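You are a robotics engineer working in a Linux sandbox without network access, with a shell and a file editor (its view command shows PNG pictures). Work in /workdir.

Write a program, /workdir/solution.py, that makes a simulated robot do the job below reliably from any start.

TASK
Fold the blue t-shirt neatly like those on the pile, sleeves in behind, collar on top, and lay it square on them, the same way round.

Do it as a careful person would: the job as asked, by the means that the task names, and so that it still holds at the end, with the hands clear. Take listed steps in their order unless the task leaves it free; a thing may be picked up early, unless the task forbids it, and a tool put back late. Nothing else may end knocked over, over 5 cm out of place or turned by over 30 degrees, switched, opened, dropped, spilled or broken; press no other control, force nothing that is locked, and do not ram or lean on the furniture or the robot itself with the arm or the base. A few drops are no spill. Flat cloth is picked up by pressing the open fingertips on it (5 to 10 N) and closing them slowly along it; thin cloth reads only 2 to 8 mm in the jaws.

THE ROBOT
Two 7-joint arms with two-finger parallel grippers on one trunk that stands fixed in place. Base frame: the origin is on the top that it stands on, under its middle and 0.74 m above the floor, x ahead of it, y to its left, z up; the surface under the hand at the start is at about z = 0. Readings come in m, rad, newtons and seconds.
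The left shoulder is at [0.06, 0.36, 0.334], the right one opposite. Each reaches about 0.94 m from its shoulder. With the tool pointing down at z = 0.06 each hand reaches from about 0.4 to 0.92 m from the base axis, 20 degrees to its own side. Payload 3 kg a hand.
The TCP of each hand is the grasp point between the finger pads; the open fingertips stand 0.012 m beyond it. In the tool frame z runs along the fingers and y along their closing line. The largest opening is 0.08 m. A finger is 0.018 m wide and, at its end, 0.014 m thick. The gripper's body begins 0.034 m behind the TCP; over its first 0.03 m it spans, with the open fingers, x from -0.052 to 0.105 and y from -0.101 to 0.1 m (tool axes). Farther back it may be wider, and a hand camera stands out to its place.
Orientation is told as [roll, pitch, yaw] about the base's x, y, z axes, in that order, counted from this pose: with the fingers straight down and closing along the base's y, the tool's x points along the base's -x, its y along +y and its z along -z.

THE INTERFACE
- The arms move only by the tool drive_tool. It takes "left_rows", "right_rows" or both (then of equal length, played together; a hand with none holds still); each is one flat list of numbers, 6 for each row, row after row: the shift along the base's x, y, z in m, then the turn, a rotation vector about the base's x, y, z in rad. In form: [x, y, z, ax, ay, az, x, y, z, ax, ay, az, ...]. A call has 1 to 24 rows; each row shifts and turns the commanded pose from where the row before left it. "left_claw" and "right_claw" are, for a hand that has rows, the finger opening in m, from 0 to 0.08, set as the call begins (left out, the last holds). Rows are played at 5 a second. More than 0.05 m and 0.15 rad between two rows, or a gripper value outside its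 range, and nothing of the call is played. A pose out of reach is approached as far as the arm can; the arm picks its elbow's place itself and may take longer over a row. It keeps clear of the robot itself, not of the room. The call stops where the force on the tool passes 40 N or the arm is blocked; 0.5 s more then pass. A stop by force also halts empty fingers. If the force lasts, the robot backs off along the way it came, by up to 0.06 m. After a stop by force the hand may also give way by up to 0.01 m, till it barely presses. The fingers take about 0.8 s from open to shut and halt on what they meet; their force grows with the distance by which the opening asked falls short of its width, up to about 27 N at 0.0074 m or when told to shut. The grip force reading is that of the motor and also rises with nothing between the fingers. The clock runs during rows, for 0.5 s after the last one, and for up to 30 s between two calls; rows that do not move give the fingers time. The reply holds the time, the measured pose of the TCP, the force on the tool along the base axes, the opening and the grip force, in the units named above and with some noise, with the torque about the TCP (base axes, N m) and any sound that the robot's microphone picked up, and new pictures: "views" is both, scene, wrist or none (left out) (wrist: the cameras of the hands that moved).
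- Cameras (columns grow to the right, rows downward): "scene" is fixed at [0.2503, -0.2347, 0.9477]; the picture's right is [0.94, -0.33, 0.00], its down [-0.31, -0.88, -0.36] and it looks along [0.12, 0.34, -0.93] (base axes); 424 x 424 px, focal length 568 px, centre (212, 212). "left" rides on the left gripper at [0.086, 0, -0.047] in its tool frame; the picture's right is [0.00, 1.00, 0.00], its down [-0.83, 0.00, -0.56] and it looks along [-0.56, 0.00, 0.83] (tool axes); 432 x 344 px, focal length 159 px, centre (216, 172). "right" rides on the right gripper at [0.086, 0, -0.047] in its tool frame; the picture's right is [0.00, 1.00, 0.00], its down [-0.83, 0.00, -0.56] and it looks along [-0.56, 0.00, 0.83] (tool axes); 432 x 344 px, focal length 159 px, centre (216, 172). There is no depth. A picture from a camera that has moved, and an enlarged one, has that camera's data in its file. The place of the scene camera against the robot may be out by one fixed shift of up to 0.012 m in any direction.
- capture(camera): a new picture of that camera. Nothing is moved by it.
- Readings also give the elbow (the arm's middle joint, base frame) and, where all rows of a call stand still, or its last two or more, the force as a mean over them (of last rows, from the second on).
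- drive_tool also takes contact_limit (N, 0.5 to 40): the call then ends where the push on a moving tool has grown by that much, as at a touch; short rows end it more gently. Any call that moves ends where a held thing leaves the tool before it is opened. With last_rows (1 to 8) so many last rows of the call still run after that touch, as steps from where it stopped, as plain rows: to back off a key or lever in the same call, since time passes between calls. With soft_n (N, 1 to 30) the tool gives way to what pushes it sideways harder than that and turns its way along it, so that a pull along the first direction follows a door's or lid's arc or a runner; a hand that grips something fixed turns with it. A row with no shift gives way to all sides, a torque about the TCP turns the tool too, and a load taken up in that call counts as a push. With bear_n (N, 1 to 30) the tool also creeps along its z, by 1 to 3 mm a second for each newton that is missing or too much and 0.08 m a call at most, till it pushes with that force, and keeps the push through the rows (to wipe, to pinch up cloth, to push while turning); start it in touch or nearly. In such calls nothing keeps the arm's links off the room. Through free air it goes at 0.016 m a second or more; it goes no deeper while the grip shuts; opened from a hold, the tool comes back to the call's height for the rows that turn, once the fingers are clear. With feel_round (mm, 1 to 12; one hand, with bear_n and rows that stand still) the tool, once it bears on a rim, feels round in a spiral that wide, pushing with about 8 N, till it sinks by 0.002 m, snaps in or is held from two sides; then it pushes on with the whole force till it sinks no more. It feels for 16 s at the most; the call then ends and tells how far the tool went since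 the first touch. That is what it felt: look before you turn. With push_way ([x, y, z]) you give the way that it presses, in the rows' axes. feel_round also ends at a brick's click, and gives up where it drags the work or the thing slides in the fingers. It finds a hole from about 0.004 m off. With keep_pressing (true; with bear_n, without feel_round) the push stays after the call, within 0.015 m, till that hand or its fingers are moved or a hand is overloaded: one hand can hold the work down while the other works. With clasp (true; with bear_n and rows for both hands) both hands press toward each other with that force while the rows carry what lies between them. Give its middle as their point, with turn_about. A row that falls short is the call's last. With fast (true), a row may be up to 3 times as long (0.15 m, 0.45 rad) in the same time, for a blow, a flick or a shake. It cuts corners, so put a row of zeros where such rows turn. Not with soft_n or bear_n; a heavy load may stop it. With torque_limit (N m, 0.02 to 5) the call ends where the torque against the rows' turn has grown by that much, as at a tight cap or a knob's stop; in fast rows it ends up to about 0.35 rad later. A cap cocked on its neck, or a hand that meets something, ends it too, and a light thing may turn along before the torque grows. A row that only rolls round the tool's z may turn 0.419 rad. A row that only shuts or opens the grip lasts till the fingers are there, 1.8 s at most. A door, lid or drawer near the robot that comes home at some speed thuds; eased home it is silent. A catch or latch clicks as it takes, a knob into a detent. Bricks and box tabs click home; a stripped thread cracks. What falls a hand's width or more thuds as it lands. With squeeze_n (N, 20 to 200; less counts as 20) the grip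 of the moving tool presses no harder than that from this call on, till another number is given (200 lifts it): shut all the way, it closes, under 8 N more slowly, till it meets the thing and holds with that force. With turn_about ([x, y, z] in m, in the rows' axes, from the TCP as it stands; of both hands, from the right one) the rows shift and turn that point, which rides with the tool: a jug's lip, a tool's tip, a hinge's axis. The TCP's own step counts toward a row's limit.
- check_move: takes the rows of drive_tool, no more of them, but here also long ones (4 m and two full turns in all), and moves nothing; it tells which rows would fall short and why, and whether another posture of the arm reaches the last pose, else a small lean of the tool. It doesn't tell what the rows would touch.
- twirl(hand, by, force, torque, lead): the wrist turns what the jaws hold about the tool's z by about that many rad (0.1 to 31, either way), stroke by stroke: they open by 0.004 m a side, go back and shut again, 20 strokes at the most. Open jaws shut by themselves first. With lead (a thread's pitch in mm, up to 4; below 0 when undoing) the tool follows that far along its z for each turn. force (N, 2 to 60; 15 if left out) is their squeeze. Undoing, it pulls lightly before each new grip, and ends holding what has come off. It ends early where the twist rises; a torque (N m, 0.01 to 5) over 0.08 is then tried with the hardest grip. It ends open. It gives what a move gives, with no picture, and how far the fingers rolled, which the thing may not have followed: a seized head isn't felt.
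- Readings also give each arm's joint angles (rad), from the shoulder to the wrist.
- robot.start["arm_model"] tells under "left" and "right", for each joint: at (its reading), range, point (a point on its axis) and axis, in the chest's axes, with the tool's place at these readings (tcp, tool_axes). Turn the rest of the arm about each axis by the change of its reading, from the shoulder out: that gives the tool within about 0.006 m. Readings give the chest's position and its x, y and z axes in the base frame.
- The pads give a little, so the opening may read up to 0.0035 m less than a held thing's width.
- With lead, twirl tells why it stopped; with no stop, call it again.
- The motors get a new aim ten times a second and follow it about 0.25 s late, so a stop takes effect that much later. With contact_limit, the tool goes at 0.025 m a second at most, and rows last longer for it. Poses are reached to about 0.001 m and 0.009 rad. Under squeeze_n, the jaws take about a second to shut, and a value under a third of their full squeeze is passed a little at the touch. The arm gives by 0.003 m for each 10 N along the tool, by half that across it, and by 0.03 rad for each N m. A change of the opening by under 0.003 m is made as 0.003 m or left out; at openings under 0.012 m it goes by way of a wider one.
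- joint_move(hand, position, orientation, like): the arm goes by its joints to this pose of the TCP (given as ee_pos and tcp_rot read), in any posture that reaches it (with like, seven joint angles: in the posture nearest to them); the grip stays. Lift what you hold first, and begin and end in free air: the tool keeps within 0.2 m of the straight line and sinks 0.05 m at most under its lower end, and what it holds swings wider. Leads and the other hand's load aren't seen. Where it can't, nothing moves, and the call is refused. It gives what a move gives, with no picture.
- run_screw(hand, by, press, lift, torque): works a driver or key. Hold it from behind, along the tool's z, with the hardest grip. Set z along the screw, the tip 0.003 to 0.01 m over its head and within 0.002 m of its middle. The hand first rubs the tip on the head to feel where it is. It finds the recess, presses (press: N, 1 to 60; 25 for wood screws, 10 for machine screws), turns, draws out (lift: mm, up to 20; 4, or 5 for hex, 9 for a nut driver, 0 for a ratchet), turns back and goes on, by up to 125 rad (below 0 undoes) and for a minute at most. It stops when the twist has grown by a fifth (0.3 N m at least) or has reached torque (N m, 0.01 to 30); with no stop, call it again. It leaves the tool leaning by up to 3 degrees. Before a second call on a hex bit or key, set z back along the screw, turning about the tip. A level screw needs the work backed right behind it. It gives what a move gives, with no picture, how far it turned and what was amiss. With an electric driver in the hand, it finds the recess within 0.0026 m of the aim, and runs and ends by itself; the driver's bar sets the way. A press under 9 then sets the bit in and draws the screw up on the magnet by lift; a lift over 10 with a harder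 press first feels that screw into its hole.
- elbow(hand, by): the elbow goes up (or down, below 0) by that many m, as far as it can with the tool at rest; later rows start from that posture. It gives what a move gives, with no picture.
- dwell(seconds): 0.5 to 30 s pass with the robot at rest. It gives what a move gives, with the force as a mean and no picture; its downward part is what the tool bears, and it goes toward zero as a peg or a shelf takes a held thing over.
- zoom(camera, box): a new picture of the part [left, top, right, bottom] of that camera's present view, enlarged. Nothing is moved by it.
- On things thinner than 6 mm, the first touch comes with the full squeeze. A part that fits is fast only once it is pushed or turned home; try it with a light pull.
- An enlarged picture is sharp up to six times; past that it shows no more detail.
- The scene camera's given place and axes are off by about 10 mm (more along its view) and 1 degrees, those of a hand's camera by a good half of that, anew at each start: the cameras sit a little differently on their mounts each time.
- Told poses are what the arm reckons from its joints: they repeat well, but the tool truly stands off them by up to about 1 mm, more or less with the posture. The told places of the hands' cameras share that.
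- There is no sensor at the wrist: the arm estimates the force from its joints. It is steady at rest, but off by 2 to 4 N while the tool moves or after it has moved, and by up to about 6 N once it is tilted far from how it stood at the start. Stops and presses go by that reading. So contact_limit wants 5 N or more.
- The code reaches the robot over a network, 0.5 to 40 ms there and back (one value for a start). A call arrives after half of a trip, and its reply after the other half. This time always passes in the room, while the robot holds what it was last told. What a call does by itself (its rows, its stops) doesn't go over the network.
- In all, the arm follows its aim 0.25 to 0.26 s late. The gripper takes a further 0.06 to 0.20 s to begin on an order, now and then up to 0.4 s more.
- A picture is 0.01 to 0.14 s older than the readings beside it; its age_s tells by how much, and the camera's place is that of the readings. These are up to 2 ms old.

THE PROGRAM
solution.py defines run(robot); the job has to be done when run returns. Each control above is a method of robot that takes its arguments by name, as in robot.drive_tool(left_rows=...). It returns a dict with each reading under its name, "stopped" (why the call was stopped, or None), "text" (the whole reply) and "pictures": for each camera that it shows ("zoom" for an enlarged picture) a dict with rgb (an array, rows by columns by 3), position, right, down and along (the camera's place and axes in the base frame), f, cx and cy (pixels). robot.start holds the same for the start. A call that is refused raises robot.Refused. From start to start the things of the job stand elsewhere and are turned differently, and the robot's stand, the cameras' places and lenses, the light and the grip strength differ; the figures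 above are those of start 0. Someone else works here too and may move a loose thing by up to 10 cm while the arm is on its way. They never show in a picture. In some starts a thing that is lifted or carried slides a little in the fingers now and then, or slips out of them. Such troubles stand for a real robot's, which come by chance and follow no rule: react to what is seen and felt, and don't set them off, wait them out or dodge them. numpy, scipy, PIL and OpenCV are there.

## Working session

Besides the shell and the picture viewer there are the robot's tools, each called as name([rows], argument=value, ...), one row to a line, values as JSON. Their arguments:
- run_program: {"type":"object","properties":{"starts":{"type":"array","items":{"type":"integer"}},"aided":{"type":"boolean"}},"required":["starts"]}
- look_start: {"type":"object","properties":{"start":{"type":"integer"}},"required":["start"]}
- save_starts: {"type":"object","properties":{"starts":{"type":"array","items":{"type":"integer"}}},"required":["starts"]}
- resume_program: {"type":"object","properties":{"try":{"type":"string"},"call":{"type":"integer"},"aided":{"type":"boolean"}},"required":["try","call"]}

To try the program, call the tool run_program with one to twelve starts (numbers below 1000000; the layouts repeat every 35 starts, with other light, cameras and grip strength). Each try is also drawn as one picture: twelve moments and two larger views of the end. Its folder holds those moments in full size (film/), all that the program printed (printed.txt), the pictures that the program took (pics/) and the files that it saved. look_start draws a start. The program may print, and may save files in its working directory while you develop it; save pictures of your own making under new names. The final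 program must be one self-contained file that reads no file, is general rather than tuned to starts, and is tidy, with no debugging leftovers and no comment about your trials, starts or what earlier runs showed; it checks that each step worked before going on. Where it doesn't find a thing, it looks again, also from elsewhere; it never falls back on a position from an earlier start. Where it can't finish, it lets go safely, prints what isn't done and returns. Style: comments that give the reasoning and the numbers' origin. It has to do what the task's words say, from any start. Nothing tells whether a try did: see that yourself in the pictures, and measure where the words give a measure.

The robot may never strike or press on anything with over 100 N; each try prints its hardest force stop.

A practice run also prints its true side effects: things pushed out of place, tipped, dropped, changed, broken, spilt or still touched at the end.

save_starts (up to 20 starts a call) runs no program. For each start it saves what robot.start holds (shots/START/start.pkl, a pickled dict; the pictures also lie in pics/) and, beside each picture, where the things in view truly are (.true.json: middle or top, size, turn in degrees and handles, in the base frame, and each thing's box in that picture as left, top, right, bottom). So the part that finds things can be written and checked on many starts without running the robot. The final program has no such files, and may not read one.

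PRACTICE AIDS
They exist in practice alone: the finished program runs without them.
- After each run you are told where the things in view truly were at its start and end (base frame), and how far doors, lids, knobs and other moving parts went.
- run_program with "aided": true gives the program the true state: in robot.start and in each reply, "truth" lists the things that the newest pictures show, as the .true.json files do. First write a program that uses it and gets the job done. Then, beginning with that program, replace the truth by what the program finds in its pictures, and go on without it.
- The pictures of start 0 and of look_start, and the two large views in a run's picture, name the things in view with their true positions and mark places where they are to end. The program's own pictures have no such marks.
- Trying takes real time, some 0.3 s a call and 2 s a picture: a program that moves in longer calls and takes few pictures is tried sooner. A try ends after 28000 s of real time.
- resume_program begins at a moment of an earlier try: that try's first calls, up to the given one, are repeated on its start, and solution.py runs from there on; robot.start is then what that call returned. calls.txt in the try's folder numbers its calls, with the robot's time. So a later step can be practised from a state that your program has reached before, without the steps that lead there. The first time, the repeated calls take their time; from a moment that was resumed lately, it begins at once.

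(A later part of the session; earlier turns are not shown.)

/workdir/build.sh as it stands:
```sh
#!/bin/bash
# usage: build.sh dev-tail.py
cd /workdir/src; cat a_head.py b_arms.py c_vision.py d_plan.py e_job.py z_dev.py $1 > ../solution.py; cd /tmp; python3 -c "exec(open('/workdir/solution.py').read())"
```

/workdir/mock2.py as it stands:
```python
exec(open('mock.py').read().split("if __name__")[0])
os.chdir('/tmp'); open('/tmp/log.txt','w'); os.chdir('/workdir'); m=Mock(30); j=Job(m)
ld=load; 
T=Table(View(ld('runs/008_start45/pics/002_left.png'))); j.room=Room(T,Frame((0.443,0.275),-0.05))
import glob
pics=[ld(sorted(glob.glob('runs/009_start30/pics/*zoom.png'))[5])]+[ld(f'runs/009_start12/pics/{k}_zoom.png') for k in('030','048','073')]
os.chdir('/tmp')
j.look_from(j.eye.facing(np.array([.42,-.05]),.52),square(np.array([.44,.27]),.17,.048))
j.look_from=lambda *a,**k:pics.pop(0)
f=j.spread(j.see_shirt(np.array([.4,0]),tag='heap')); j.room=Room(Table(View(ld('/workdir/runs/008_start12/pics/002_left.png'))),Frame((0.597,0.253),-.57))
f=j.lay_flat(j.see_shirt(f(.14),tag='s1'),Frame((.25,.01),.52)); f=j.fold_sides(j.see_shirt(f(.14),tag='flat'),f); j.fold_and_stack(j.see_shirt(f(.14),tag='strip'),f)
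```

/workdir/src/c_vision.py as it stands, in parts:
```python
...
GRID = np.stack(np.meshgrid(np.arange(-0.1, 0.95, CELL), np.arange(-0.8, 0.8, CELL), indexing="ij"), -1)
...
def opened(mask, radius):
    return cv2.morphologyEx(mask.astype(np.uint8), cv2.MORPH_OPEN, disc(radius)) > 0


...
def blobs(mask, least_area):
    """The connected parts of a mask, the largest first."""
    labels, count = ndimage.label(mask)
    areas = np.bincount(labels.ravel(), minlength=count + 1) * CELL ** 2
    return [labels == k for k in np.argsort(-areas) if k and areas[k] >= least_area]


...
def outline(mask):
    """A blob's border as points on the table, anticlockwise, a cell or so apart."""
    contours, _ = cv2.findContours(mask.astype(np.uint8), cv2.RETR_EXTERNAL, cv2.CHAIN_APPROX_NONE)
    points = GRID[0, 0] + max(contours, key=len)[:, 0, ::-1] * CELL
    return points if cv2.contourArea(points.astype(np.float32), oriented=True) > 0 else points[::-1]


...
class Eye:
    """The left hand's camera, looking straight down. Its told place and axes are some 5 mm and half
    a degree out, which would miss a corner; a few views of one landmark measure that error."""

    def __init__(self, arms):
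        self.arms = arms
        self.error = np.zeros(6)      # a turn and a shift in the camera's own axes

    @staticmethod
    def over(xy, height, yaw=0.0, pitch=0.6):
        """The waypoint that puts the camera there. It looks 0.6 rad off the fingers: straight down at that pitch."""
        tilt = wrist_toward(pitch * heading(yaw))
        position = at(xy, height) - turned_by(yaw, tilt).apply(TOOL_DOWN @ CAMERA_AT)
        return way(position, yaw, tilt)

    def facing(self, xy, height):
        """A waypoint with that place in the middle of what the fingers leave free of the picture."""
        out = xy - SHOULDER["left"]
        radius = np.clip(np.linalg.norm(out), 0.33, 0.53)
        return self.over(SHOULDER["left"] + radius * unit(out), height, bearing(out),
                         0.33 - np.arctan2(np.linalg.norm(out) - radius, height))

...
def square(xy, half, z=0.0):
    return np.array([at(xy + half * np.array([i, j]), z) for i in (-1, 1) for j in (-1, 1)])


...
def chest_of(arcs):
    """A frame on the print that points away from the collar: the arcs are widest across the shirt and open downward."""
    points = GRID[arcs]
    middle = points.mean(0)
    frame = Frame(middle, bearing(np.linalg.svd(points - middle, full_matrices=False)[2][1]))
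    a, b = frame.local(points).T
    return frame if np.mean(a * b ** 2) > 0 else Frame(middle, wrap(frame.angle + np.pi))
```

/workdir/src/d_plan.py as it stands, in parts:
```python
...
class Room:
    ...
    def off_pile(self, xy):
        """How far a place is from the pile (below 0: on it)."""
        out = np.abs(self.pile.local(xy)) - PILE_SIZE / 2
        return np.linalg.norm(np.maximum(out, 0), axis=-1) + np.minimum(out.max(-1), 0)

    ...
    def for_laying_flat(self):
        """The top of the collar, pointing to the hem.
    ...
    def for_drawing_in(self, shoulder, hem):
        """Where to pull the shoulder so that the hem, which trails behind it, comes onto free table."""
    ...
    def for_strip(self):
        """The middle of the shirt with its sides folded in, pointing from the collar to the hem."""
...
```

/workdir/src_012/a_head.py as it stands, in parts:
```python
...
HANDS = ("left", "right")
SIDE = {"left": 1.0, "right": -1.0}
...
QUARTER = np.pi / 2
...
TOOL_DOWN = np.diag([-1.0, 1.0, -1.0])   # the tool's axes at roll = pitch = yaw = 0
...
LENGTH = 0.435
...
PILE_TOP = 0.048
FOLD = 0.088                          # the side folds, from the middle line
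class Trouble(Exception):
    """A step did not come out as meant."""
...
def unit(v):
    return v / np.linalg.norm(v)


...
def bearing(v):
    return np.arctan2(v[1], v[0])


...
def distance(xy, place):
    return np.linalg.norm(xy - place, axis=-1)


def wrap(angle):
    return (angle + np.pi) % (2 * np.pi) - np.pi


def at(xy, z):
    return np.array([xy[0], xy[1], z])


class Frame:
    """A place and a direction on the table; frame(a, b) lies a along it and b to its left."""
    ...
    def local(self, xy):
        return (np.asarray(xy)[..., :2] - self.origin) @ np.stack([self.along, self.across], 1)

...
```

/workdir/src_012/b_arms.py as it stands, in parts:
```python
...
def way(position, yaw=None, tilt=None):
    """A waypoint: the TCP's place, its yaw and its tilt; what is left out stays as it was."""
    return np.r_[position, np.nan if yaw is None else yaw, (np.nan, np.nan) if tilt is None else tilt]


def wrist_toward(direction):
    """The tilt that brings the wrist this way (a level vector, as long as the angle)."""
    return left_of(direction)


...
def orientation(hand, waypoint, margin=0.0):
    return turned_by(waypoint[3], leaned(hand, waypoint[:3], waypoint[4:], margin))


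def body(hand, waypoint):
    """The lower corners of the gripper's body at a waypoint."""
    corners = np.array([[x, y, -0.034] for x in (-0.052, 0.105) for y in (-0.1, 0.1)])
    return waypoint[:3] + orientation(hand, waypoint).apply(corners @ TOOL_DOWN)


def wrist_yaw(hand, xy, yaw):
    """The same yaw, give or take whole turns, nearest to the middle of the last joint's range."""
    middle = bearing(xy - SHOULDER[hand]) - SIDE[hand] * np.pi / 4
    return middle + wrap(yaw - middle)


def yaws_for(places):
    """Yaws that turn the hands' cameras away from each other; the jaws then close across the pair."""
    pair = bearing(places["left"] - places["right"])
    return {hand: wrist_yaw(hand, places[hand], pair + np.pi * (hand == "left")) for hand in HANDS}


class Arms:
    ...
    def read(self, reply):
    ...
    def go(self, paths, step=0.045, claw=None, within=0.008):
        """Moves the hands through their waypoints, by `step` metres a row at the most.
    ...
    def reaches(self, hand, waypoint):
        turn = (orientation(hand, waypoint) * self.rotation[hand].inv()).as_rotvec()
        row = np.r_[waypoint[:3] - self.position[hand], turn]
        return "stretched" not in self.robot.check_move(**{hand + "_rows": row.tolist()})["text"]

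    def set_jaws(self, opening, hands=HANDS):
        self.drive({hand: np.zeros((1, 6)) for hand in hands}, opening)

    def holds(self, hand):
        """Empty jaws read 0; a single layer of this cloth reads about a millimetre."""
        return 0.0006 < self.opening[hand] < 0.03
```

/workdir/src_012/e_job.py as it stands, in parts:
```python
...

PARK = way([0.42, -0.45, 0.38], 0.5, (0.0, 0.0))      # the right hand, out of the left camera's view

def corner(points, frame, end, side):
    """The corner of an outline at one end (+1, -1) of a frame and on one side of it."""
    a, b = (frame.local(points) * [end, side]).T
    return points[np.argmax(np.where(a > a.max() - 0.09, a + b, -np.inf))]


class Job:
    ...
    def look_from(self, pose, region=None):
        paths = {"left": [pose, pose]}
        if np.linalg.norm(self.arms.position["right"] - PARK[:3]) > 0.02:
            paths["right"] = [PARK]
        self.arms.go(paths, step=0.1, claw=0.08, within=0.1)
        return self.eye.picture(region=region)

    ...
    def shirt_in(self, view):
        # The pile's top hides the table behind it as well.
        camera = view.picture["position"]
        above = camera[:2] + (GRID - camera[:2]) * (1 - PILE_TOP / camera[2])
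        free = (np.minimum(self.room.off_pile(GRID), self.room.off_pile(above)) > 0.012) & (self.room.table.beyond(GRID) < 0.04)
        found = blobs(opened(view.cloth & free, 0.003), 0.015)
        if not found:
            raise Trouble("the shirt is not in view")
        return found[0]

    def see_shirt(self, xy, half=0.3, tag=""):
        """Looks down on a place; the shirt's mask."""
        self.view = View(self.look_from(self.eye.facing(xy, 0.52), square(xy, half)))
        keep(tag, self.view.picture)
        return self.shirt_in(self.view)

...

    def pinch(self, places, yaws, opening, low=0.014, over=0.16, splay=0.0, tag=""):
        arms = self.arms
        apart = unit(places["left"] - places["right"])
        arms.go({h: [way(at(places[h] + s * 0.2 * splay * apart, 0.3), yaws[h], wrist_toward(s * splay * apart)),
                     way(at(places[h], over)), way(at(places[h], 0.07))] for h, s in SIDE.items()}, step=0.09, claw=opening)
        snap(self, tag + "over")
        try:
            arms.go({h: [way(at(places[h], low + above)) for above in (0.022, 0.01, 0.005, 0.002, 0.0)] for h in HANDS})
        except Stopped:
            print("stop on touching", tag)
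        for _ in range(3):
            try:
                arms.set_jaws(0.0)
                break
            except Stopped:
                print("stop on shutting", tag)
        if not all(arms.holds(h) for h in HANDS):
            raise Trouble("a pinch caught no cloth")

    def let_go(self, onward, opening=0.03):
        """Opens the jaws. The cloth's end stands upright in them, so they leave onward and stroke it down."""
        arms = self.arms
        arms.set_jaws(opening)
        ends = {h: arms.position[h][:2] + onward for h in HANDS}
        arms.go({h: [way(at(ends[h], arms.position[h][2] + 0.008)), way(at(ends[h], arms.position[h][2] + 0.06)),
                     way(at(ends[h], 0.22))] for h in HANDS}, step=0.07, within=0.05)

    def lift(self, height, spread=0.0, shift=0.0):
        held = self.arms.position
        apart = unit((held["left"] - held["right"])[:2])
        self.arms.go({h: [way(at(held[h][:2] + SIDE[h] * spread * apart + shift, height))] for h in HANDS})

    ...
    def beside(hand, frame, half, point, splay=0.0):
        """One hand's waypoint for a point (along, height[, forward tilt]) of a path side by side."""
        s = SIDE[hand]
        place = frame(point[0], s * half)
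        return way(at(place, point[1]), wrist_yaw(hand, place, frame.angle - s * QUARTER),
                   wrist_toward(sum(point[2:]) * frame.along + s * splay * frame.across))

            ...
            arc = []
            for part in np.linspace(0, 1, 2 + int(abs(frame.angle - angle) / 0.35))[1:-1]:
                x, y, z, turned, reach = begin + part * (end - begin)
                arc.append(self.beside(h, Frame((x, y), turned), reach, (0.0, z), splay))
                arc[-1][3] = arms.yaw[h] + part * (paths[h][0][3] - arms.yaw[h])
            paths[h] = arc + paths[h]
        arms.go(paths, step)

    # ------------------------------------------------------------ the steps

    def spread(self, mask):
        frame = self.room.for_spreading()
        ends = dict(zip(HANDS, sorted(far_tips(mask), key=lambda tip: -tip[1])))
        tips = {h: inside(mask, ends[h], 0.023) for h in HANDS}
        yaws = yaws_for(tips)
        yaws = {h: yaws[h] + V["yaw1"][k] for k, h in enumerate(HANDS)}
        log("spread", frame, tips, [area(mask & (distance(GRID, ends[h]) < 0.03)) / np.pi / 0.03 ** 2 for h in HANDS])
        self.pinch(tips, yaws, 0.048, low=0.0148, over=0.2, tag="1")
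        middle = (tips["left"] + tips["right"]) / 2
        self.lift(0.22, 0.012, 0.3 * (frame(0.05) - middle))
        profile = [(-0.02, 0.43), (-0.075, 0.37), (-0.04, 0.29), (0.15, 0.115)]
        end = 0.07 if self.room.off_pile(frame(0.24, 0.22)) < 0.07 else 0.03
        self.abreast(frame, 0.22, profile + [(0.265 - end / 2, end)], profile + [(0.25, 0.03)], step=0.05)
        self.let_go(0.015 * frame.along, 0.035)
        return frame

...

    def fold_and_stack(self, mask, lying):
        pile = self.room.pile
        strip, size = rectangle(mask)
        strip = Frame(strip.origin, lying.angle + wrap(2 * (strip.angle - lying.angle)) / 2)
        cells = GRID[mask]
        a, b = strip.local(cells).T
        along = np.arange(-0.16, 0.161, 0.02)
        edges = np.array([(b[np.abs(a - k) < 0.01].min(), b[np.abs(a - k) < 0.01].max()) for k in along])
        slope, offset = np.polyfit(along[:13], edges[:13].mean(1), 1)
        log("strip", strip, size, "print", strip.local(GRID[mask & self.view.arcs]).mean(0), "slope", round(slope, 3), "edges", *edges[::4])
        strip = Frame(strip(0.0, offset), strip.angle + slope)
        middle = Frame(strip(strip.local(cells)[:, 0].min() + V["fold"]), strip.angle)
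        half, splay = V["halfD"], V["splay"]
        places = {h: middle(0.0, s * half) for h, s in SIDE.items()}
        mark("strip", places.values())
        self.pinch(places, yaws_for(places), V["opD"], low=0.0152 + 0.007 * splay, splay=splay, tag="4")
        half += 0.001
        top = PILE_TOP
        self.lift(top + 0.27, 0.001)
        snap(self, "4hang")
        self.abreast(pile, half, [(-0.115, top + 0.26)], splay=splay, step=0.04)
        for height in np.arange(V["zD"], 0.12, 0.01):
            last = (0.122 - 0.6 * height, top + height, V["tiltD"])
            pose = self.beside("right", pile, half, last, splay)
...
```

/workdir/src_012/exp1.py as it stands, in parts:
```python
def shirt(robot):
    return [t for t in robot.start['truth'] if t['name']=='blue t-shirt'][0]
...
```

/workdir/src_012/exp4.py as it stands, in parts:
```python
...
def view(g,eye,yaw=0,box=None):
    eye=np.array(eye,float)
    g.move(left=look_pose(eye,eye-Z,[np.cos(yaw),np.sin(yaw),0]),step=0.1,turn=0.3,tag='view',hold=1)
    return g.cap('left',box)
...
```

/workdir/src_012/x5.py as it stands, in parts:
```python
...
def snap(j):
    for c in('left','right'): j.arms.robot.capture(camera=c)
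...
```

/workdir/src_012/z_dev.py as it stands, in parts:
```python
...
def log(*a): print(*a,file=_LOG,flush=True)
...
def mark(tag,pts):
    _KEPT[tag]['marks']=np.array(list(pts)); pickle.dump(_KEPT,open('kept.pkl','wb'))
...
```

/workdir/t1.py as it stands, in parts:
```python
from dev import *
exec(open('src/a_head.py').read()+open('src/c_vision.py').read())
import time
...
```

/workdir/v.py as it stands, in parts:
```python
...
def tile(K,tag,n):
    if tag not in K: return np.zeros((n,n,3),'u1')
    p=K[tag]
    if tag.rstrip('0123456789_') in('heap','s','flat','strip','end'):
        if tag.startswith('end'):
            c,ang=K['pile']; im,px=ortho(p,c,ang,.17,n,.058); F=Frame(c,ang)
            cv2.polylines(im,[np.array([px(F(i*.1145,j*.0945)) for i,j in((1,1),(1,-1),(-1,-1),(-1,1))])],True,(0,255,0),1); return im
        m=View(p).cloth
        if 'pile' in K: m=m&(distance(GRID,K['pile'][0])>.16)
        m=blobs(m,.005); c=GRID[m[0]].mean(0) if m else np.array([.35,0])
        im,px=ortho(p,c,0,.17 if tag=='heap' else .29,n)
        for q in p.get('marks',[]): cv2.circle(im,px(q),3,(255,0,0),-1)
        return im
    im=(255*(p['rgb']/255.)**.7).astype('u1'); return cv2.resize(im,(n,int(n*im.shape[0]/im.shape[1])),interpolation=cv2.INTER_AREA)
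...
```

View /tmp/a.png

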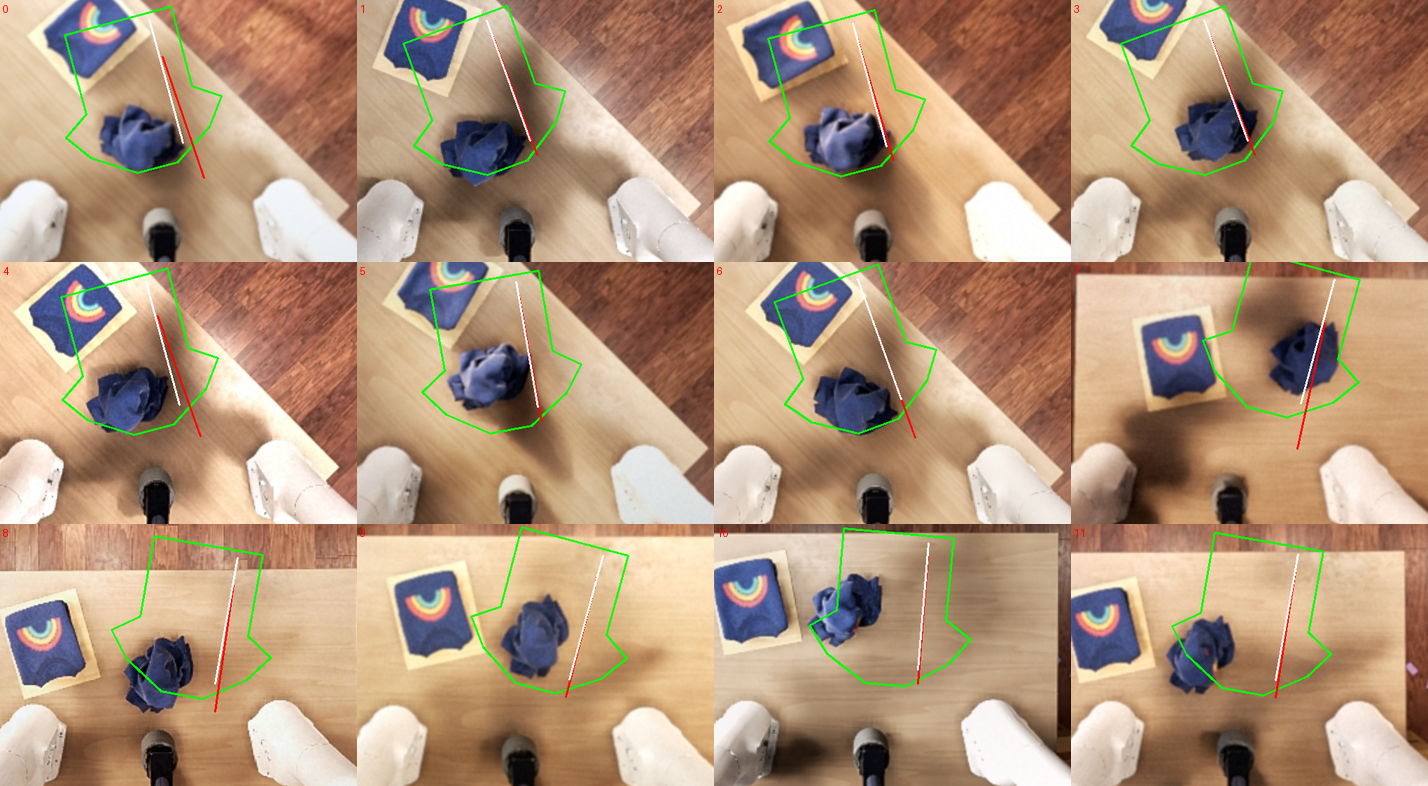

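```bash
cd /workdir; python3 - <<'E'
p='src/b_arms.py'; s=open(p).read()
a=s.index("def body("); b=s.index("def wrist_yaw")
s=s[:a]+'''def underside(hand, waypoint):
    """Points of the fingertips and of the gripper body's lower face at a waypoint."""
    points = [[x, y, -0.034] for x in np.linspace(-0.052, 0.105, 6) for y in np.linspace(-0.1, 0.1, 7)] + [[0.0, 0.0, 0.016]]
    return waypoint[:3] + orientation(hand, waypoint).apply(np.array(points) @ TOOL_DOWN)


'''+s[b:]
open(p,'w').write(s)
p='src/c_vision.py'; s=open(p).read()
s=s.replace('''    points = GRID[arcs]
    middle''','''    found = blobs(arcs, 0.003)
    if not found:
        raise Trouble("the print does not show")
    points = GRID[found[0]]
    middle''')
open(p,'w').write(s)

p='src/e_job.py'; s=open(p).read()
s=s.replace('''PARK = way([0.42, -0.45, 0.38], 0.5, (0.0, 0.0))      # the right hand, out of the left camera's view''',
'''PARK = {"left": way([0.45, 0.3, 0.4], -1.0, (0.0, 0.0)), "right": way([0.42, -0.45, 0.38], 0.5, (0.0, 0.0))}''')
s=s.replace('''        if np.linalg.norm(self.arms.position["right"] - PARK[:3]) > 0.02:
            paths["right"] = [PARK]''','''        if not self.arms.holds("right") or self.arms.opening["right"] > 0.02:
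            if distance(self.arms.position["right"], PARK["right"][:3]) > 0.02:
                paths["right"] = [PARK["right"]]''')
s=s.replace('''    def see_shirt(self, xy, half=0.3, tag=""):''','''    def see_shirt(self, xy, half=0.3, tag="", height=0.52):''').replace("self.eye.facing(xy, 0.52), square(xy, half)","self.eye.facing(xy, height), square(xy, half)")
s=s.replace("blobs(opened(view.cloth & free, 0.003), 0.015)","blobs(opened(view.cloth & free, 0.003), 0.01)")
a=s.index("    def pinch("); b=s.index("    def let_go")
s=s[:a]+'''    def pinch(self, places, yaws, opening, low=0.014, over=0.16, splay=0.0, tag=""):
        arms = self.arms
        out, aside = {h: np.zeros(2) for h in places}, 0.0
        if len(places) == 2:
            line = places["left"] - places["right"]
            out, aside = {h: SIDE[h] * unit(line) for h in HANDS}, max(0.17 - np.linalg.norm(line) / 2, 0.0)
        arms.go({h: [way(at(places[h] + aside * out[h], 0.3), yaws[h], wrist_toward(splay * out[h])),
                     way(at(places[h], over)), way(at(places[h], 0.07))] for h in places}, step=0.09, claw=opening)
        snap(self, tag + "over", list(places))
        try:
            arms.go({h: [way(at(places[h], low + above)) for above in (0.022, 0.01, 0.005, 0.002, 0.0)] for h in places})
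        except Stopped:
            print("stop on touching", tag)
        for _ in range(3):
            try:
                arms.set_jaws(0.0, places)
                break
            except Stopped:
                print("stop on shutting", tag)
        if not all(arms.holds(h) for h in places):
            raise Trouble("a pinch caught no cloth")

'''+s[b:]
a=s.index("    @staticmethod\n    def beside"); b=s.index("    # ------------------------------------------------------------ the steps")
s=s[:a]+'''    def beside(self, hand, frame, half, point, splay=0.0, ridge=QUARTER):
        """One hand's waypoint for a point (along, height[, forward tilt]) of a path side by side.

        It is raised as far as it takes to clear the table and the pile."""
        s = SIDE[hand]
        place = frame(point[0], s * half)
        waypoint = way(at(place, point[1]), wrist_yaw(hand, place, frame.angle - s * ridge),
                       wrist_toward(sum(point[2:]) * frame.along + s * splay * frame.across))
        points = underside(hand, waypoint)
        waypoint[2] += max(np.max(0.012 + PILE_TOP * (self.room.off_pile(points) < 0.012) - points[:, 2]), 0.0)
        return waypoint

    def abreast(self, frame, half, profile, right=None, splay=0.0, step=0.045, ridge=QUARTER):
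        """The hands go side by side, `half` off the frame's line, through a profile; the right may have its own.

        On the way to its first point they circle their common middle, so that they keep their distance."""
        arms = self.arms
        paths = {h: [self.beside(h, frame, half, point, splay, ridge) for point in points]
                 for h, points in (("left", profile), ("right", right or profile))}
        line = arms.position["left"] - arms.position["right"]
        angle = frame.angle + wrap(bearing(line) - QUARTER - frame.angle)
        begin = np.r_[arms.position["right"] + line / 2, angle, np.linalg.norm(line) / 2]
        end = np.r_[frame(profile[0][0]), profile[0][1], frame.angle, half]
        for h in HANDS:
            arc = []
            for part in np.linspace(0, 1, 2 + int(abs(frame.angle - angle) / 0.35))[1:-1]:
                x, y, z, turned, reach = begin + part * (end - begin)
                arc.append(self.beside(h, Frame((x, y), turned), reach, (0.0, z), splay))
                arc[-1][3] = arms.yaw[h] + part * (paths[h][0][3] - arms.yaw[h])
            paths[h] = arc + paths[h]
        arms.go(paths, step)

'''+s[b:]
a=s.index("        end = 0.07 if self.room.off_pile")
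s=s[:a]+'''        self.abreast(frame, 0.22, profile + [(0.245, 0.03)], step=0.05)
        self.let_go(0.015 * frame.along, 0.035)
        return frame

    def lay_flat(self, mask, lying):
        points = outline(mask)
        corners = {h: corner(points, lying, -1, SIDE[h]) for h in HANDS}
        hem = Frame((corners["left"] + corners["right"]) / 2, bearing(corners["left"] - corners["right"]) - QUARTER)
        a, b, pinched, laid, opening, wider = V["hem"]
        places = {h: corners[h] + a * hem.along - b * SIDE[h] * hem.across for h in HANDS}
        yaws = {h: wrist_yaw(h, places[h], hem.angle - SIDE[h] * np.radians(pinched)) for h in HANDS}
        frame = self.room.for_laying_flat()
        width = distance(corners["left"], corners["right"])
        log("hem", hem, width, "flat", frame)
        mark("s1", places.values())
        if abs(width - 0.307) > 0.03:
            raise Trouble("no hem")
        self.pinch(places, yaws, opening, tag="2")
        half = 0.154 - b + wider
        self.lift(0.2, 0.0, 0.08 * hem.along)
        self.abreast(frame, half, [(0.05, 0.5), (-0.035, 0.48), (-0.02, 0.43), (LENGTH - 0.105, 0.09, V["tilt1"] / 2),
                                   (LENGTH - 0.04, 0.03, V["tilt1"])], ridge=np.radians(laid))
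        snap(self, "2laid")
        self.let_go(V["wipe"] * frame.along)
        return frame

    def hem_point(self, mask, lying):
        """A frame on the hem at the right fold, pointing off the shirt."""
        points = outline(mask)
        right = corner(points, lying, 1, -1)
        a, b = (lying.local(points) - lying.local(right)).T
        edge = points[(np.abs(a) < 0.06) & (b > 0.03) & (np.abs(distance(points, right) - V["flap"]) < 0.012)]
        if not len(edge):
            raise Trouble("the hem does not show")
        return Frame(edge.mean(0), bearing(edge.mean(0) - right) - QUARTER)

    def fold_sides(self, mask, lying):
        arms = self.arms
        chest = chest_of(mask & self.view.arcs)
        a, b = chest.local(outline(mask)).T
        shoulder = a[np.abs(b + FOLD) < 0.012]
        top = np.median(shoulder[shoulder < 0])
        places = {"right": chest(top + V["inset"], -FOLD)}
        places["left"] = places["right"] + 0.368 * lying.along
        drawn = self.room.for_drawing_in(places["right"], places["left"])
        mark("flat", [*places.values(), drawn])
        arms.go({"left": [PARK["left"]]}, step=0.1, within=0.1)
        self.pinch({"right": places["right"]}, yaws_for(places), V["op2"], tag="3")
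        line = Frame(drawn, bearing(places["left"] - drawn))
        first = places["right"] + 0.3 * (drawn - places["right"])
        arms.go({"right": [way(at(first, 0.035)), way(at(drawn, 0.045), wrist_yaw("right", drawn, line.angle))]}, step=0.03)
        hem = self.hem_point(self.see_shirt(line(0.33), 0.17, "flat2", 0.42), line)
        places = {"right": drawn, "left": hem(-0.018)}
        frame = self.room.for_strip()
        span = distance(places["left"], places["right"])
        log("hem", hem, "chest", chest, "top", round(top, 3), "span", round(span, 3), "strip", frame)
        mark("flat2", places.values())
        self.pinch({"left": places["left"]}, yaws_for(places), V["op2"], tag="3")
        span = np.clip(span + 0.008, 0.36, 0.378)
        # The hands go side by side across the strip: toward its left edge, then back to the right one.
        sweep = Frame(frame(0.2 - span / 2), frame.angle - QUARTER)
        hem_end, collar_end = ([(FOLD - w + 0.16, 0.38), (FOLD - w + 0.15, 0.33), (FOLD - w - 0.023, w - 0.002),
                                (FOLD - w + 0.057, w - 0.027), (FOLD - 0.05, 0.075, V["tilt2"] / 2), (FOLD, V["z2"], V["tilt2"])]
                               for w in V["widths"])
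        self.lift(0.15, 0.003, 0.03 * (line.across + line.along))
        self.abreast(sweep, span / 2, hem_end[:1], collar_end[:1])
        snap(self, "3hang")
        self.abreast(sweep, span / 2, hem_end[1:], collar_end[1:], step=0.035)
        snap(self, "3laid")
        self.let_go(0.015 * sweep.along, 0.025)
        return frame

'''+s[s.index("    def fold_and_stack"):]
a=s.index('''        self.pinch(places, yaws_for(places), V["opD"]''')
s=s[:a]+'''        self.pinch(places, yaws_for(places), V["opD"], low=V["lowD"], splay=splay, tag="4")
        half += 0.001
        top = PILE_TOP
        self.lift(0.08)
        self.lift(top + 0.27, 0.001)
        snap(self, "4hang")
        self.abreast(pile, half, [(-0.12, top + 0.25)], splay=splay, step=0.04)
        for height, tilt in [(V["zD"], V["tiltD"])] + [(h, 0.0) for h in np.arange(0.03, 0.1, 0.01)]:
            last = (V["endD"] - 0.6 * (height - 0.03), top + height, tilt)
            if self.arms.reaches("right", self.beside("right", pile, half, last, splay)):
                break
        log("last", last)
        self.abreast(pile, half, [(-0.12, top + 0.215), (-0.045, top + 0.155), (last[0] - 0.035, last[1] + 0.03, tilt / 2), last],
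                     splay=splay, step=0.03)
        snap(self, "4laid")
        self.let_go(V["wipeD"] * pile.along)
'''
open(p,'w').write(s)
p='src/x6.py'; s=open(p).read()
s='''A=(.014,.014,45,90,.04,.011); B=(.008,.012,45,90,.034,.008); C=(.005,.014,0,0,.036,-.002); D=(.012,.012,45,45,.04,.006); E=(.005,.014,0,90,.036,.002); F=(.01,.012,25,25,.036,.002)
V=dict(yaw1=(0.85,0.0),hem=A,tilt1=0.55,wipe=0.035,flap=0.076,inset=0.025,op2=0.03,widths=(0.163,0.176),z2=0.035,tilt2=0.3,
 fold=0.226,halfD=0.047,splay=0.33,opD=0.06,lowD=0.017,zD=0.03,tiltD=0.4,wipeD=0.02,endD=0.09)
V.update({107:dict(hem=A),112:dict(hem=A,opD=0.068,endD=0.086),120:dict(hem=A,opD=0.053,endD=0.093),132:dict(hem=B),118:dict(hem=B,tiltD=0.55),124:dict(hem=C),133:dict(hem=C,tiltD=0.25),
 110:dict(hem=C,opD=0.068,endD=0.086,tiltD=0.55),117:dict(hem=D,opD=0.053,endD=0.093),109:dict(hem=D),135:dict(hem=E,halfD=0.052),138:dict(hem=F,halfD=0.052)}.get(START,{}))
'''+s[s.index("def run"):]
open(p,'w').write(s)
E
sed -i "s/pics=\[ld(sorted(glob.glob('runs\/009_start30\/pics\/\*zoom.png'))\[5\])\]+.*/import pickle; K=pickle.load(open('runs\/012_start75\/kept.pkl','rb')); pics=[K[t] for t in('heap','s1','flat','flat','strip')]/; s/; j.room=Room(Table(View(ld('\/workdir.*//; s/Frame((.25,.01),.52)/f/; s/Frame((0.443,0.275),-0.05)/Frame((0.47,0.318),0)/" mock2.py; ./build.sh x6.py; python3 mock2.py; cut -c1-150 /tmp/log.txt | tail -32; sed -i "s/in('heap','s','flat','strip','end')/in('heap','s','flat','strip','end')/" v.py
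```

```text
[209, 0, 407, 133]
[    2  17.0]  | l [0.359 0.089 0.014] y-49 F[0 0 6] o40.0 | r [ 0.339 -0.191  0.014] y41 F[0 0 6] o40.0
[    2  17.7]  | l [0.359 0.089 0.014] y-49 F[0 0 6] o3.0 | r [ 0.339 -0.191  0.014] y41 F[0 0 6] o3.0
[    2  19.2]  | l [0.439 0.083 0.2  ] y-49 F[0 0 0] o3.0 | r [ 0.419 -0.197  0.2  ] y41 F[0 0 0] o3.0
[    2  24.5]  | l [0.564 0.089 0.063] y-95 F[0 0 0] o3.0 | r [ 0.538 -0.212  0.063] y85 F[0 0 0] o3.0
[    2  25.2]  | l [0.597 0.086 0.035] y-95 F[0 0 0] o3.0 | r [ 0.57  -0.215  0.035] y85 F[0 0 0] o3.0
[    2  25.9]  | l [0.597 0.086 0.035] y-95 F[0 0 0] o30.0 | r [ 0.57  -0.215  0.035] y85 F[0 0 0] o30.0
[    2  27.2]  | l [0.632 0.083 0.22 ] y-95 F[0 0 0] o30.0 | r [ 0.605 -0.218  0.22 ] y85 F[0 0 0] o30.0
[    2  28.5]  | l [0.45 0.3  0.4 ] y-57 F[0 0 0] o30.0 | r [ 0.605 -0.218  0.22 ] y85 F[0 0 0] o30.0
[    2  30.8]  | l [0.45 0.3  0.4 ] y-57 F[0 0 0] o30.0 | r [ 0.194 -0.112  0.07 ] y-5 F[0 0 0] o30.0
[    2  32.3]  | l [0.45 0.3  0.4 ] y-57 F[0 0 0] o30.0 | r [ 0.194 -0.112  0.014] y-5 F[0 0 6] o30.0
[    2  33.0]  | l [0.45 0.3  0.4 ] y-57 F[0 0 0] o30.0 | r [ 0.194 -0.112  0.014] y-5 F[0 0 6] o3.0
[    2  33.9]  | l [0.45 0.3  0.4 ] y-57 F[0 0 0] o30.0 | r [ 0.184 -0.112  0.045] y-5 F[0 0 0] o3.0
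hem (0.584, -0.099) at -4 deg chest (0.273, -0.026) at -2 deg top -0.101 span 0.382 strip (0.370, -0.100) at 50 deg
[    2  36.4]  | l [ 0.566 -0.098  0.07 ] y-178 F[0 0 0] o30.0 | r [ 0.184 -0.112  0.045] y-5 F[0 0 0] o3.0
[    2  37.9]  | l [ 0.566 -0.098  0.014] y-178 F[0 0 6] o30.0 | r [ 0.184 -0.112  0.045] y-5 F[0 0 0] o3.0
[    2  38.6]  | l [ 0.566 -0.098  0.014] y-178 F[0 0 6] o3.0 | r [ 0.184 -0.112  0.045] y-5 F[0 0 0] o3.0
[    2  39.9]  | l [ 0.601 -0.07   0.15 ] y-178 F[0 0 0] o3.0 | r [ 0.213 -0.085  0.15 ] y-5 F[0 0 0] o3.0
[    2  42.2]  | l [ 0.564 -0.001  0.38 ] y-130 F[0 0 0] o3.0 | r [ 0.311 -0.283  0.38 ] y50 F[0 0 0] o3.0
[    2  46.1]  | l [ 0.566 -0.003  0.035] y-130 F[0 0 0] o3.0 | r [ 0.323 -0.293  0.035] y50 F[0 0 0] o3.0
[    2  46.8]  | l [ 0.566 -0.003  0.035] y-130 F[0 0 0] o25.0 | r [ 0.323 -0.293  0.035] y50 F[0 0 0] o25.0
[    2  48.1]  | l [ 0.577 -0.013  0.22 ] y-130 F[0 0 0] o25.0 | r [ 0.334 -0.303  0.22 ] y50 F[0 0 0] o25.0
strip (0.381, -0.095) at 56 deg [0.441 0.176] print [-0.099  0.006] slope 0.002 edges [-0.087  0.085] [-0.079  0.084] [-0.082  0.087] [-0.087  0.086] 
[    2  50.6]  | l [ 0.345 -0.062  0.07 ] y-34 F[0 0 0] o60.0 | r [ 0.423 -0.115  0.07 ] y146 F[0 0 0] o60.0
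[    2  52.1]  | l [ 0.345 -0.062  0.017] y-34 F[0 0 6] o60.0 | r [ 0.423 -0.115  0.017] y146 F[0 0 6] o60.0
[    2  52.8]  | l [ 0.345 -0.062  0.017] y-34 F[0 0 6] o3.0 | r [ 0.423 -0.115  0.017] y146 F[0 0 6] o3.0
[    2  53.7]  | l [ 0.345 -0.062  0.08 ] y-34 F[0 0 0] o3.0 | r [ 0.423 -0.115  0.08 ] y146 F[0 0 0] o3.0
[    2  55.4]  | l [ 0.344 -0.062  0.318] y-34 F[0 0 0] o3.0 | r [ 0.423 -0.116  0.318] y146 F[0 0 0] o3.0
[    2  58.3]  | l [0.35  0.366 0.298] y-90 F[0 0 0] o3.0 | r [0.35  0.27  0.298] y90 F[0 0 0] o3.0
last (0.09, 0.078, 0.4)
[    2  61.4]  | l [0.56  0.366 0.078] y-90 F[0 0 0] o3.0 | r [0.56  0.27  0.078] y90 F[0 0 0] o3.0
[    2  62.1]  | l [0.56  0.366 0.078] y-90 F[0 0 0] o30.0 | r [0.56  0.27  0.078] y90 F[0 0 0] o30.0
[    2  63.4]  | l [0.58  0.366 0.22 ] y-90 F[0 0 0] o30.0 | r [0.58 0.27 0.22] y90 F[0 0 0] o30.0
```

```bash
cd /workdir; python3 - <<'E'
p='src/e_job.py'; s=open(p).read()
s=s.replace('''line.angle))]}, step=0.03)
''','''line.angle))]}, step=0.03, within=0.06)
        drawn = arms.position["right"][:2]
''')
open(p,'w').write(s)
E
./build.sh x6.py; python3 mock2.py
```

```text
[209, 0, 407, 133]
```

run_program(starts=[107,112,120,132,118,124,133,110,117,109,135,138])

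```text
start 107: the program crashed; ended at 2 s after 2 calls; force stops 0; side effects: none; picture: runs/013_start107/film.png
truly, at the start (base frame, m): blue t-shirt middle [0.253, 0.055, 0.035], its own corners (two of the hem, then the upper outer ends) [[0.287, -0.012, 0.002], [0.251, 0.047, 0.001], [0.309, 0.146, 0.001], [0.208, -0.035, 0.001]], the middle of its top edge [0.23, 0.145, 0.002], 21% lying open; folded blue t-shirt middle [0.549, 0.193, 0.037], turned 42.0 degrees; folded blue t-shirt middle [0.549, 0.208, 0.016], turned 40.0 degrees; t-shirt board middle [0.547, 0.2, 0.003], turned 41.0 degrees
truly, at the end (base frame, m): blue t-shirt middle [0.253, 0.055, 0.035], its own corners (two of the hem, then the upper outer ends) [[0.287, -0.012, 0.002], [0.251, 0.047, 0.001], [0.309, 0.146, 0.001], [0.208, -0.035, 0.001]], the middle of its top edge [0.23, 0.145, 0.002], 21% lying open
Traceback (most recent call last):
  File "solution.py", line 823, in run
    c=j.survey()
  File "solution.py", line 583, in survey
    picture = self.look_from(self.eye.over(xy, height, yaw), square(pile.origin, 0.17, PILE_TOP))
                                                                    ^^^^^^^^^^^
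AttributeError: 'NoneType' object has no attribute 'origin'

start 112: the program ran to its end; ended at 75 s after 53 calls; force stops 0; side effects: tee is still touched; picture: runs/013_start112/film.png
truly, at the start (base frame, m): blue t-shirt middle [0.391, -0.215, 0.035], its own corners (two of the hem, then the upper outer ends) [[0.466, -0.216, 0.002], [0.398, -0.22, 0.001], [0.337, -0.123, 0.001], [0.45, -0.297, 0.001]], the middle of its top edge [0.301, -0.193, 0.002], 21% lying open; folded blue t-shirt middle [0.387, 0.145, 0.037], turned 102.0 degrees; folded blue t-shirt middle [0.374, 0.144, 0.016], turned 100.0 degrees; t-shirt board middle [0.38, 0.147, 0.003], turned 101.0 degrees
truly, at the end (base frame, m): blue t-shirt middle [0.301, -0.179, 0.007], its own corners (two of the hem, then the upper outer ends) [[0.461, -0.395, 0.01], [0.556, -0.101, 0.017], [0.262, 0.041, 0.011], [0.14, -0.337, 0.001]], the middle of its top edge [0.116, -0.118, 0.002], 88% lying open; t-shirt board middle [0.38, 0.147, 0.003], turned 101.0 degrees; folded blue t-shirt middle [0.374, 0.144, 0.016], turned 100.0 degrees; folded blue t-shirt middle [0.387, 0.145, 0.037], turned 102.0 degrees
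TROUBLE a pinch caught no cloth

start 120: the program crashed; ended at 2 s after 2 calls; force stops 0; side effects: none; picture: runs/013_start120/film.png
truly, at the start (base frame, m): blue t-shirt middle [0.401, 0.062, 0.035], its own corners (two of the hem, then the upper outer ends) [[0.469, 0.03, 0.002], [0.405, 0.054, 0.001], [0.39, 0.168, 0.001], [0.421, -0.037, 0.001]], the middle of its top edge [0.328, 0.118, 0.002], 21% lying open; folded blue t-shirt middle [0.442, 0.394, 0.037], turned 107.0 degrees; folded blue t-shirt middle [0.429, 0.394, 0.016], turned 105.0 degrees; t-shirt board middle [0.434, 0.395, 0.003], turned 106.0 degrees
truly, at the end (base frame, m): blue t-shirt middle [0.401, 0.062, 0.035], its own corners (two of the hem, then the upper outer ends) [[0.469, 0.03, 0.002], [0.405, 0.054, 0.001], [0.39, 0.168, 0.001], [0.421, -0.037, 0.001]], the middle of its top edge [0.328, 0.118, 0.002], 21% lying open
Traceback (most recent call last):
  File "solution.py", line 823, in run
    c=j.survey()
  File "solution.py", line 583, in survey
    picture = self.look_from(self.eye.over(xy, height, yaw), square(pile.origin, 0.17, PILE_TOP))
                                                                    ^^^^^^^^^^^
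AttributeError: 'NoneType' object has no attribute 'origin'

start 132: the program ran to its end; ended at 128 s after 85 calls; force stops 0; side effects: none; picture: runs/013_start132/film.png
truly, at the start (base frame, m): blue t-shirt middle [0.258, 0.054, 0.035], its own corners (two of the hem, then the upper outer ends) [[0.288, -0.016, 0.002], [0.256, 0.046, 0.001], [0.32, 0.141, 0.001], [0.207, -0.034, 0.001]], the middle of its top edge [0.241, 0.144, 0.002], 21% lying open; folded blue t-shirt middle [0.54, 0.186, 0.037], turned 49.0 degrees; folded blue t-shirt middle [0.534, 0.199, 0.016], turned 46.0 degrees; t-shirt board middle [0.537, 0.193, 0.003], turned 47.0 degrees
truly, at the end (base frame, m): blue t-shirt middle [0.537, 0.186, 0.061], its own corners (two of the hem, then the upper outer ends) [[0.403, 0.166, 0.037], [0.519, 0.289, 0.06], [0.486, 0.193, 0.055], [0.511, 0.253, 0.057]], the middle of its top edge [0.485, 0.278, 0.049], 30% lying open; folded blue t-shirt middle [0.54, 0.186, 0.037], turned 49.0 degrees; folded blue t-shirt middle [0.534, 0.199, 0.016], turned 46.0 degrees; t-shirt board middle [0.537, 0.193, 0.003], turned 47.0 degrees

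start 118: the program crashed; ended at 1 s after 2 calls; force stops 0; side effects: none; picture: runs/013_start118/film.png
truly, at the start (base frame, m): blue t-shirt middle [0.22, -0.005, 0.035], its own corners (two of the hem, then the upper outer ends) [[0.295, 0.002, 0.002], [0.227, -0.009, 0.001], [0.156, 0.081, 0.001], [0.288, -0.08, 0.001]], the middle of its top edge [0.129, 0.007, 0.002], 21% lying open; folded blue t-shirt middle [0.315, 0.309, 0.037], turned 107.0 degrees
truly, at the end (base frame, m): blue t-shirt middle [0.22, -0.005, 0.035], its own corners (two of the hem, then the upper outer ends) [[0.295, 0.002, 0.002], [0.227, -0.009, 0.001], [0.156, 0.081, 0.001], [0.288, -0.08, 0.001]], the middle of its top edge [0.129, 0.007, 0.002], 21% lying open
Traceback (most recent call last):
  File "solution.py", line 823, in run
    c=j.survey()
  File "solution.py", line 583, in survey
    picture = self.look_from(self.eye.over(xy, height, yaw), square(pile.origin, 0.17, PILE_TOP))
                                                                    ^^^^^^^^^^^
AttributeError: 'NoneType' object has no attribute 'origin'

start 124: the program ran to its end; ended at 124 s after 82 calls; force stops 0; side effects: none; picture: runs/013_start124/film.png
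truly, at the start (base frame, m): blue t-shirt middle [0.333, 0.074, 0.035], its own corners (two of the hem, then the upper outer ends) [[0.401, 0.042, 0.002], [0.337, 0.066, 0.001], [0.321, 0.18, 0.001], [0.354, -0.025, 0.001]], the middle of its top edge [0.26, 0.13, 0.002], 21% lying open; folded blue t-shirt middle [0.583, 0.197, 0.037], turned 57.0 degrees; folded blue t-shirt middle [0.572, 0.206, 0.016], turned 54.0 degrees; t-shirt board middle [0.579, 0.204, 0.003], turned 56.0 degrees
truly, at the end (base frame, m): blue t-shirt middle [0.586, 0.199, 0.065], its own corners (two of the hem, then the upper outer ends) [[0.484, 0.125, 0.056], [0.533, 0.275, 0.049], [0.518, 0.2, 0.056], [0.553, 0.269, 0.072]], the middle of its top edge [0.517, 0.287, 0.05], 28% lying open; folded blue t-shirt middle [0.583, 0.197, 0.037], turned 57.0 degrees; folded blue t-shirt middle [0.572, 0.206, 0.016], turned 54.0 degrees; t-shirt board middle [0.579, 0.204, 0.003], turned 56.0 degrees

start 133: the program ran to its end; ended at 83 s after 55 calls; force stops 0; side effects: tee is still touched; picture: runs/013_start133/film.png
truly, at the start (base frame, m): blue t-shirt middle [0.344, 0.121, 0.035], its own corners (two of the hem, then the upper outer ends) [[0.419, 0.126, 0.002], [0.351, 0.116, 0.001], [0.282, 0.208, 0.001], [0.41, 0.044, 0.001]], the middle of its top edge [0.253, 0.135, 0.002], 21% lying open; folded blue t-shirt middle [0.376, 0.408, 0.037], turned 65.0 degrees; t-shirt board middle [0.371, 0.414, 0.003], turned 64.0 degrees
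truly, at the end (base frame, m): blue t-shirt middle [0.328, -0.068, 0.006], its own corners (two of the hem, then the upper outer ends) [[0.507, -0.252, 0.024], [0.57, 0.012, 0.015], [0.285, 0.179, 0.004], [0.19, -0.256, 0.005]], the middle of its top edge [0.136, -0.03, 0.007], 93% lying open
TROUBLE a pinch caught no cloth

start 110: the program ran to its end; ended at 120 s after 82 calls; force stops 0; side effects: none; picture: runs/013_start110/film.png
truly, at the start (base frame, m): blue t-shirt middle [0.341, 0.055, 0.035], its own corners (two of the hem, then the upper outer ends) [[0.411, 0.028, 0.002], [0.346, 0.048, 0.001], [0.323, 0.161, 0.001], [0.368, -0.042, 0.001]], the middle of its top edge [0.265, 0.107, 0.002], 21% lying open; folded blue t-shirt middle [0.473, 0.316, 0.037], turned 91.0 degrees; folded blue t-shirt middle [0.462, 0.324, 0.016], turned 88.0 degrees; t-shirt board middle [0.466, 0.319, 0.003], turned 90.0 degrees
truly, at the end (base frame, m): blue t-shirt middle [0.477, 0.321, 0.065], its own corners (two of the hem, then the upper outer ends) [[0.429, 0.249, 0.073], [0.416, 0.399, 0.056], [0.426, 0.294, 0.06], [0.409, 0.324, 0.064]], the middle of its top edge [0.371, 0.332, 0.049], 28% lying open; folded blue t-shirt middle [0.473, 0.316, 0.037], turned 91.0 degrees; folded blue t-shirt middle [0.462, 0.324, 0.016], turned 88.0 degrees; t-shirt board middle [0.466, 0.319, 0.003], turned 90.0 degrees

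start 117: the program ran to its end; ended at 125 s after 82 calls; force stops 0; side effects: none; picture: runs/013_start117/film.png
truly, at the start (base frame, m): blue t-shirt middle [0.281, 0.046, 0.035], its own corners (two of the hem, then the upper outer ends) [[0.348, 0.01, 0.002], [0.285, 0.038, 0.001], [0.275, 0.153, 0.001], [0.296, -0.054, 0.001]], the middle of its top edge [0.211, 0.106, 0.002], 21% lying open; folded blue t-shirt middle [0.596, 0.249, 0.037], turned 59.0 degrees; folded blue t-shirt middle [0.586, 0.258, 0.016], turned 56.0 degrees; t-shirt board middle [0.592, 0.256, 0.003], turned 58.0 degrees
truly, at the end (base frame, m): blue t-shirt middle [0.598, 0.258, 0.063], its own corners (two of the hem, then the upper outer ends) [[0.506, 0.22, 0.063], [0.573, 0.369, 0.049], [0.535, 0.282, 0.052], [0.571, 0.32, 0.067]], the middle of its top edge [0.513, 0.319, 0.05], 27% lying open; folded blue t-shirt middle [0.596, 0.249, 0.037], turned 59.0 degrees; folded blue t-shirt middle [0.586, 0.258, 0.016], turned 56.0 degrees; t-shirt board middle [0.592, 0.256, 0.003], turned 58.0 degrees

start 109: the program ran to its end; ended at 123 s after 89 calls; force stops 0; side effects: none; picture: runs/013_start109/film.png
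truly, at the start (base frame, m): blue t-shirt middle [0.381, 0.13, 0.035], its own corners (two of the hem, then the upper outer ends) [[0.455, 0.147, 0.002], [0.39, 0.127, 0.001], [0.307, 0.207, 0.001], [0.458, 0.064, 0.001]], the middle of its top edge [0.289, 0.13, 0.002], 21% lying open; folded blue t-shirt middle [0.438, 0.498, 0.037], turned 87.0 degrees; folded blue t-shirt middle [0.429, 0.51, 0.016], turned 84.0 degrees; t-shirt board middle [0.432, 0.502, 0.003], turned 85.0 degrees
truly, at the end (base frame, m): blue t-shirt middle [0.439, 0.501, 0.068], its own corners (two of the hem, then the upper outer ends) [[0.36, 0.446, 0.05], [0.362, 0.537, 0.049], [0.395, 0.494, 0.068], [0.373, 0.537, 0.074]], the middle of its top edge [0.329, 0.528, 0.053], 25% lying open; folded blue t-shirt middle [0.439, 0.498, 0.037], turned 87.0 degrees; folded blue t-shirt middle [0.429, 0.51, 0.016], turned 84.0 degrees; t-shirt board middle [0.432, 0.502, 0.003], turned 85.0 degrees

start 135: the program ran to its end; ended at 126 s after 82 calls; force stops 0; side effects: none; picture: runs/013_start135/film.png
truly, at the start (base frame, m): blue t-shirt middle [0.417, -0.017, 0.035], its own corners (two of the hem, then the upper outer ends) [[0.492, -0.009, 0.002], [0.425, -0.021, 0.001], [0.352, 0.068, 0.001], [0.486, -0.091, 0.001]], the middle of its top edge [0.326, -0.006, 0.002], 21% lying open; folded blue t-shirt middle [0.443, 0.275, 0.037], turned 87.0 degrees; folded blue t-shirt middle [0.433, 0.287, 0.016], turned 84.0 degrees; t-shirt board middle [0.436, 0.279, 0.003], turned 85.0 degrees
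truly, at the end (base frame, m): blue t-shirt middle [0.443, 0.279, 0.061], its own corners (two of the hem, then the upper outer ends) [[0.353, 0.243, 0.057], [0.362, 0.301, 0.067], [0.389, 0.255, 0.061], [0.393, 0.315, 0.064]], the middle of its top edge [0.339, 0.292, 0.05], 27% lying open; folded blue t-shirt middle [0.443, 0.275, 0.037], turned 87.0 degrees; folded blue t-shirt middle [0.433, 0.287, 0.016], turned 84.0 degrees; t-shirt board middle [0.436, 0.279, 0.003], turned 85.0 degrees

start 138: the program ran to its end; ended at 120 s after 82 calls; force stops 0; side effects: none; picture: runs/013_start138/film.png
truly, at the start (base frame, m): blue t-shirt middle [0.413, 0.045, 0.035], its own corners (two of the hem, then the upper outer ends) [[0.488, 0.039, 0.002], [0.419, 0.039, 0.001], [0.364, 0.14, 0.001], [0.467, -0.041, 0.001]], the middle of its top edge [0.325, 0.071, 0.002], 21% lying open; folded blue t-shirt middle [0.426, 0.366, 0.037], turned 59.0 degrees; folded blue t-shirt middle [0.423, 0.373, 0.016], turned 56.0 degrees; t-shirt board middle [0.422, 0.372, 0.003], turned 58.0 degrees
truly, at the end (base frame, m): blue t-shirt middle [0.432, 0.366, 0.064], its own corners (two of the hem, then the upper outer ends) [[0.335, 0.323, 0.06], [0.376, 0.44, 0.052], [0.388, 0.36, 0.059], [0.386, 0.419, 0.068]], the middle of its top edge [0.345, 0.435, 0.049], 27% lying open; folded blue t-shirt middle [0.426, 0.366, 0.037], turned 59.0 degrees; folded blue t-shirt middle [0.423, 0.373, 0.016], turned 56.0 degrees; t-shirt board middle [0.422, 0.372, 0.003], turned 58.0 degrees
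```

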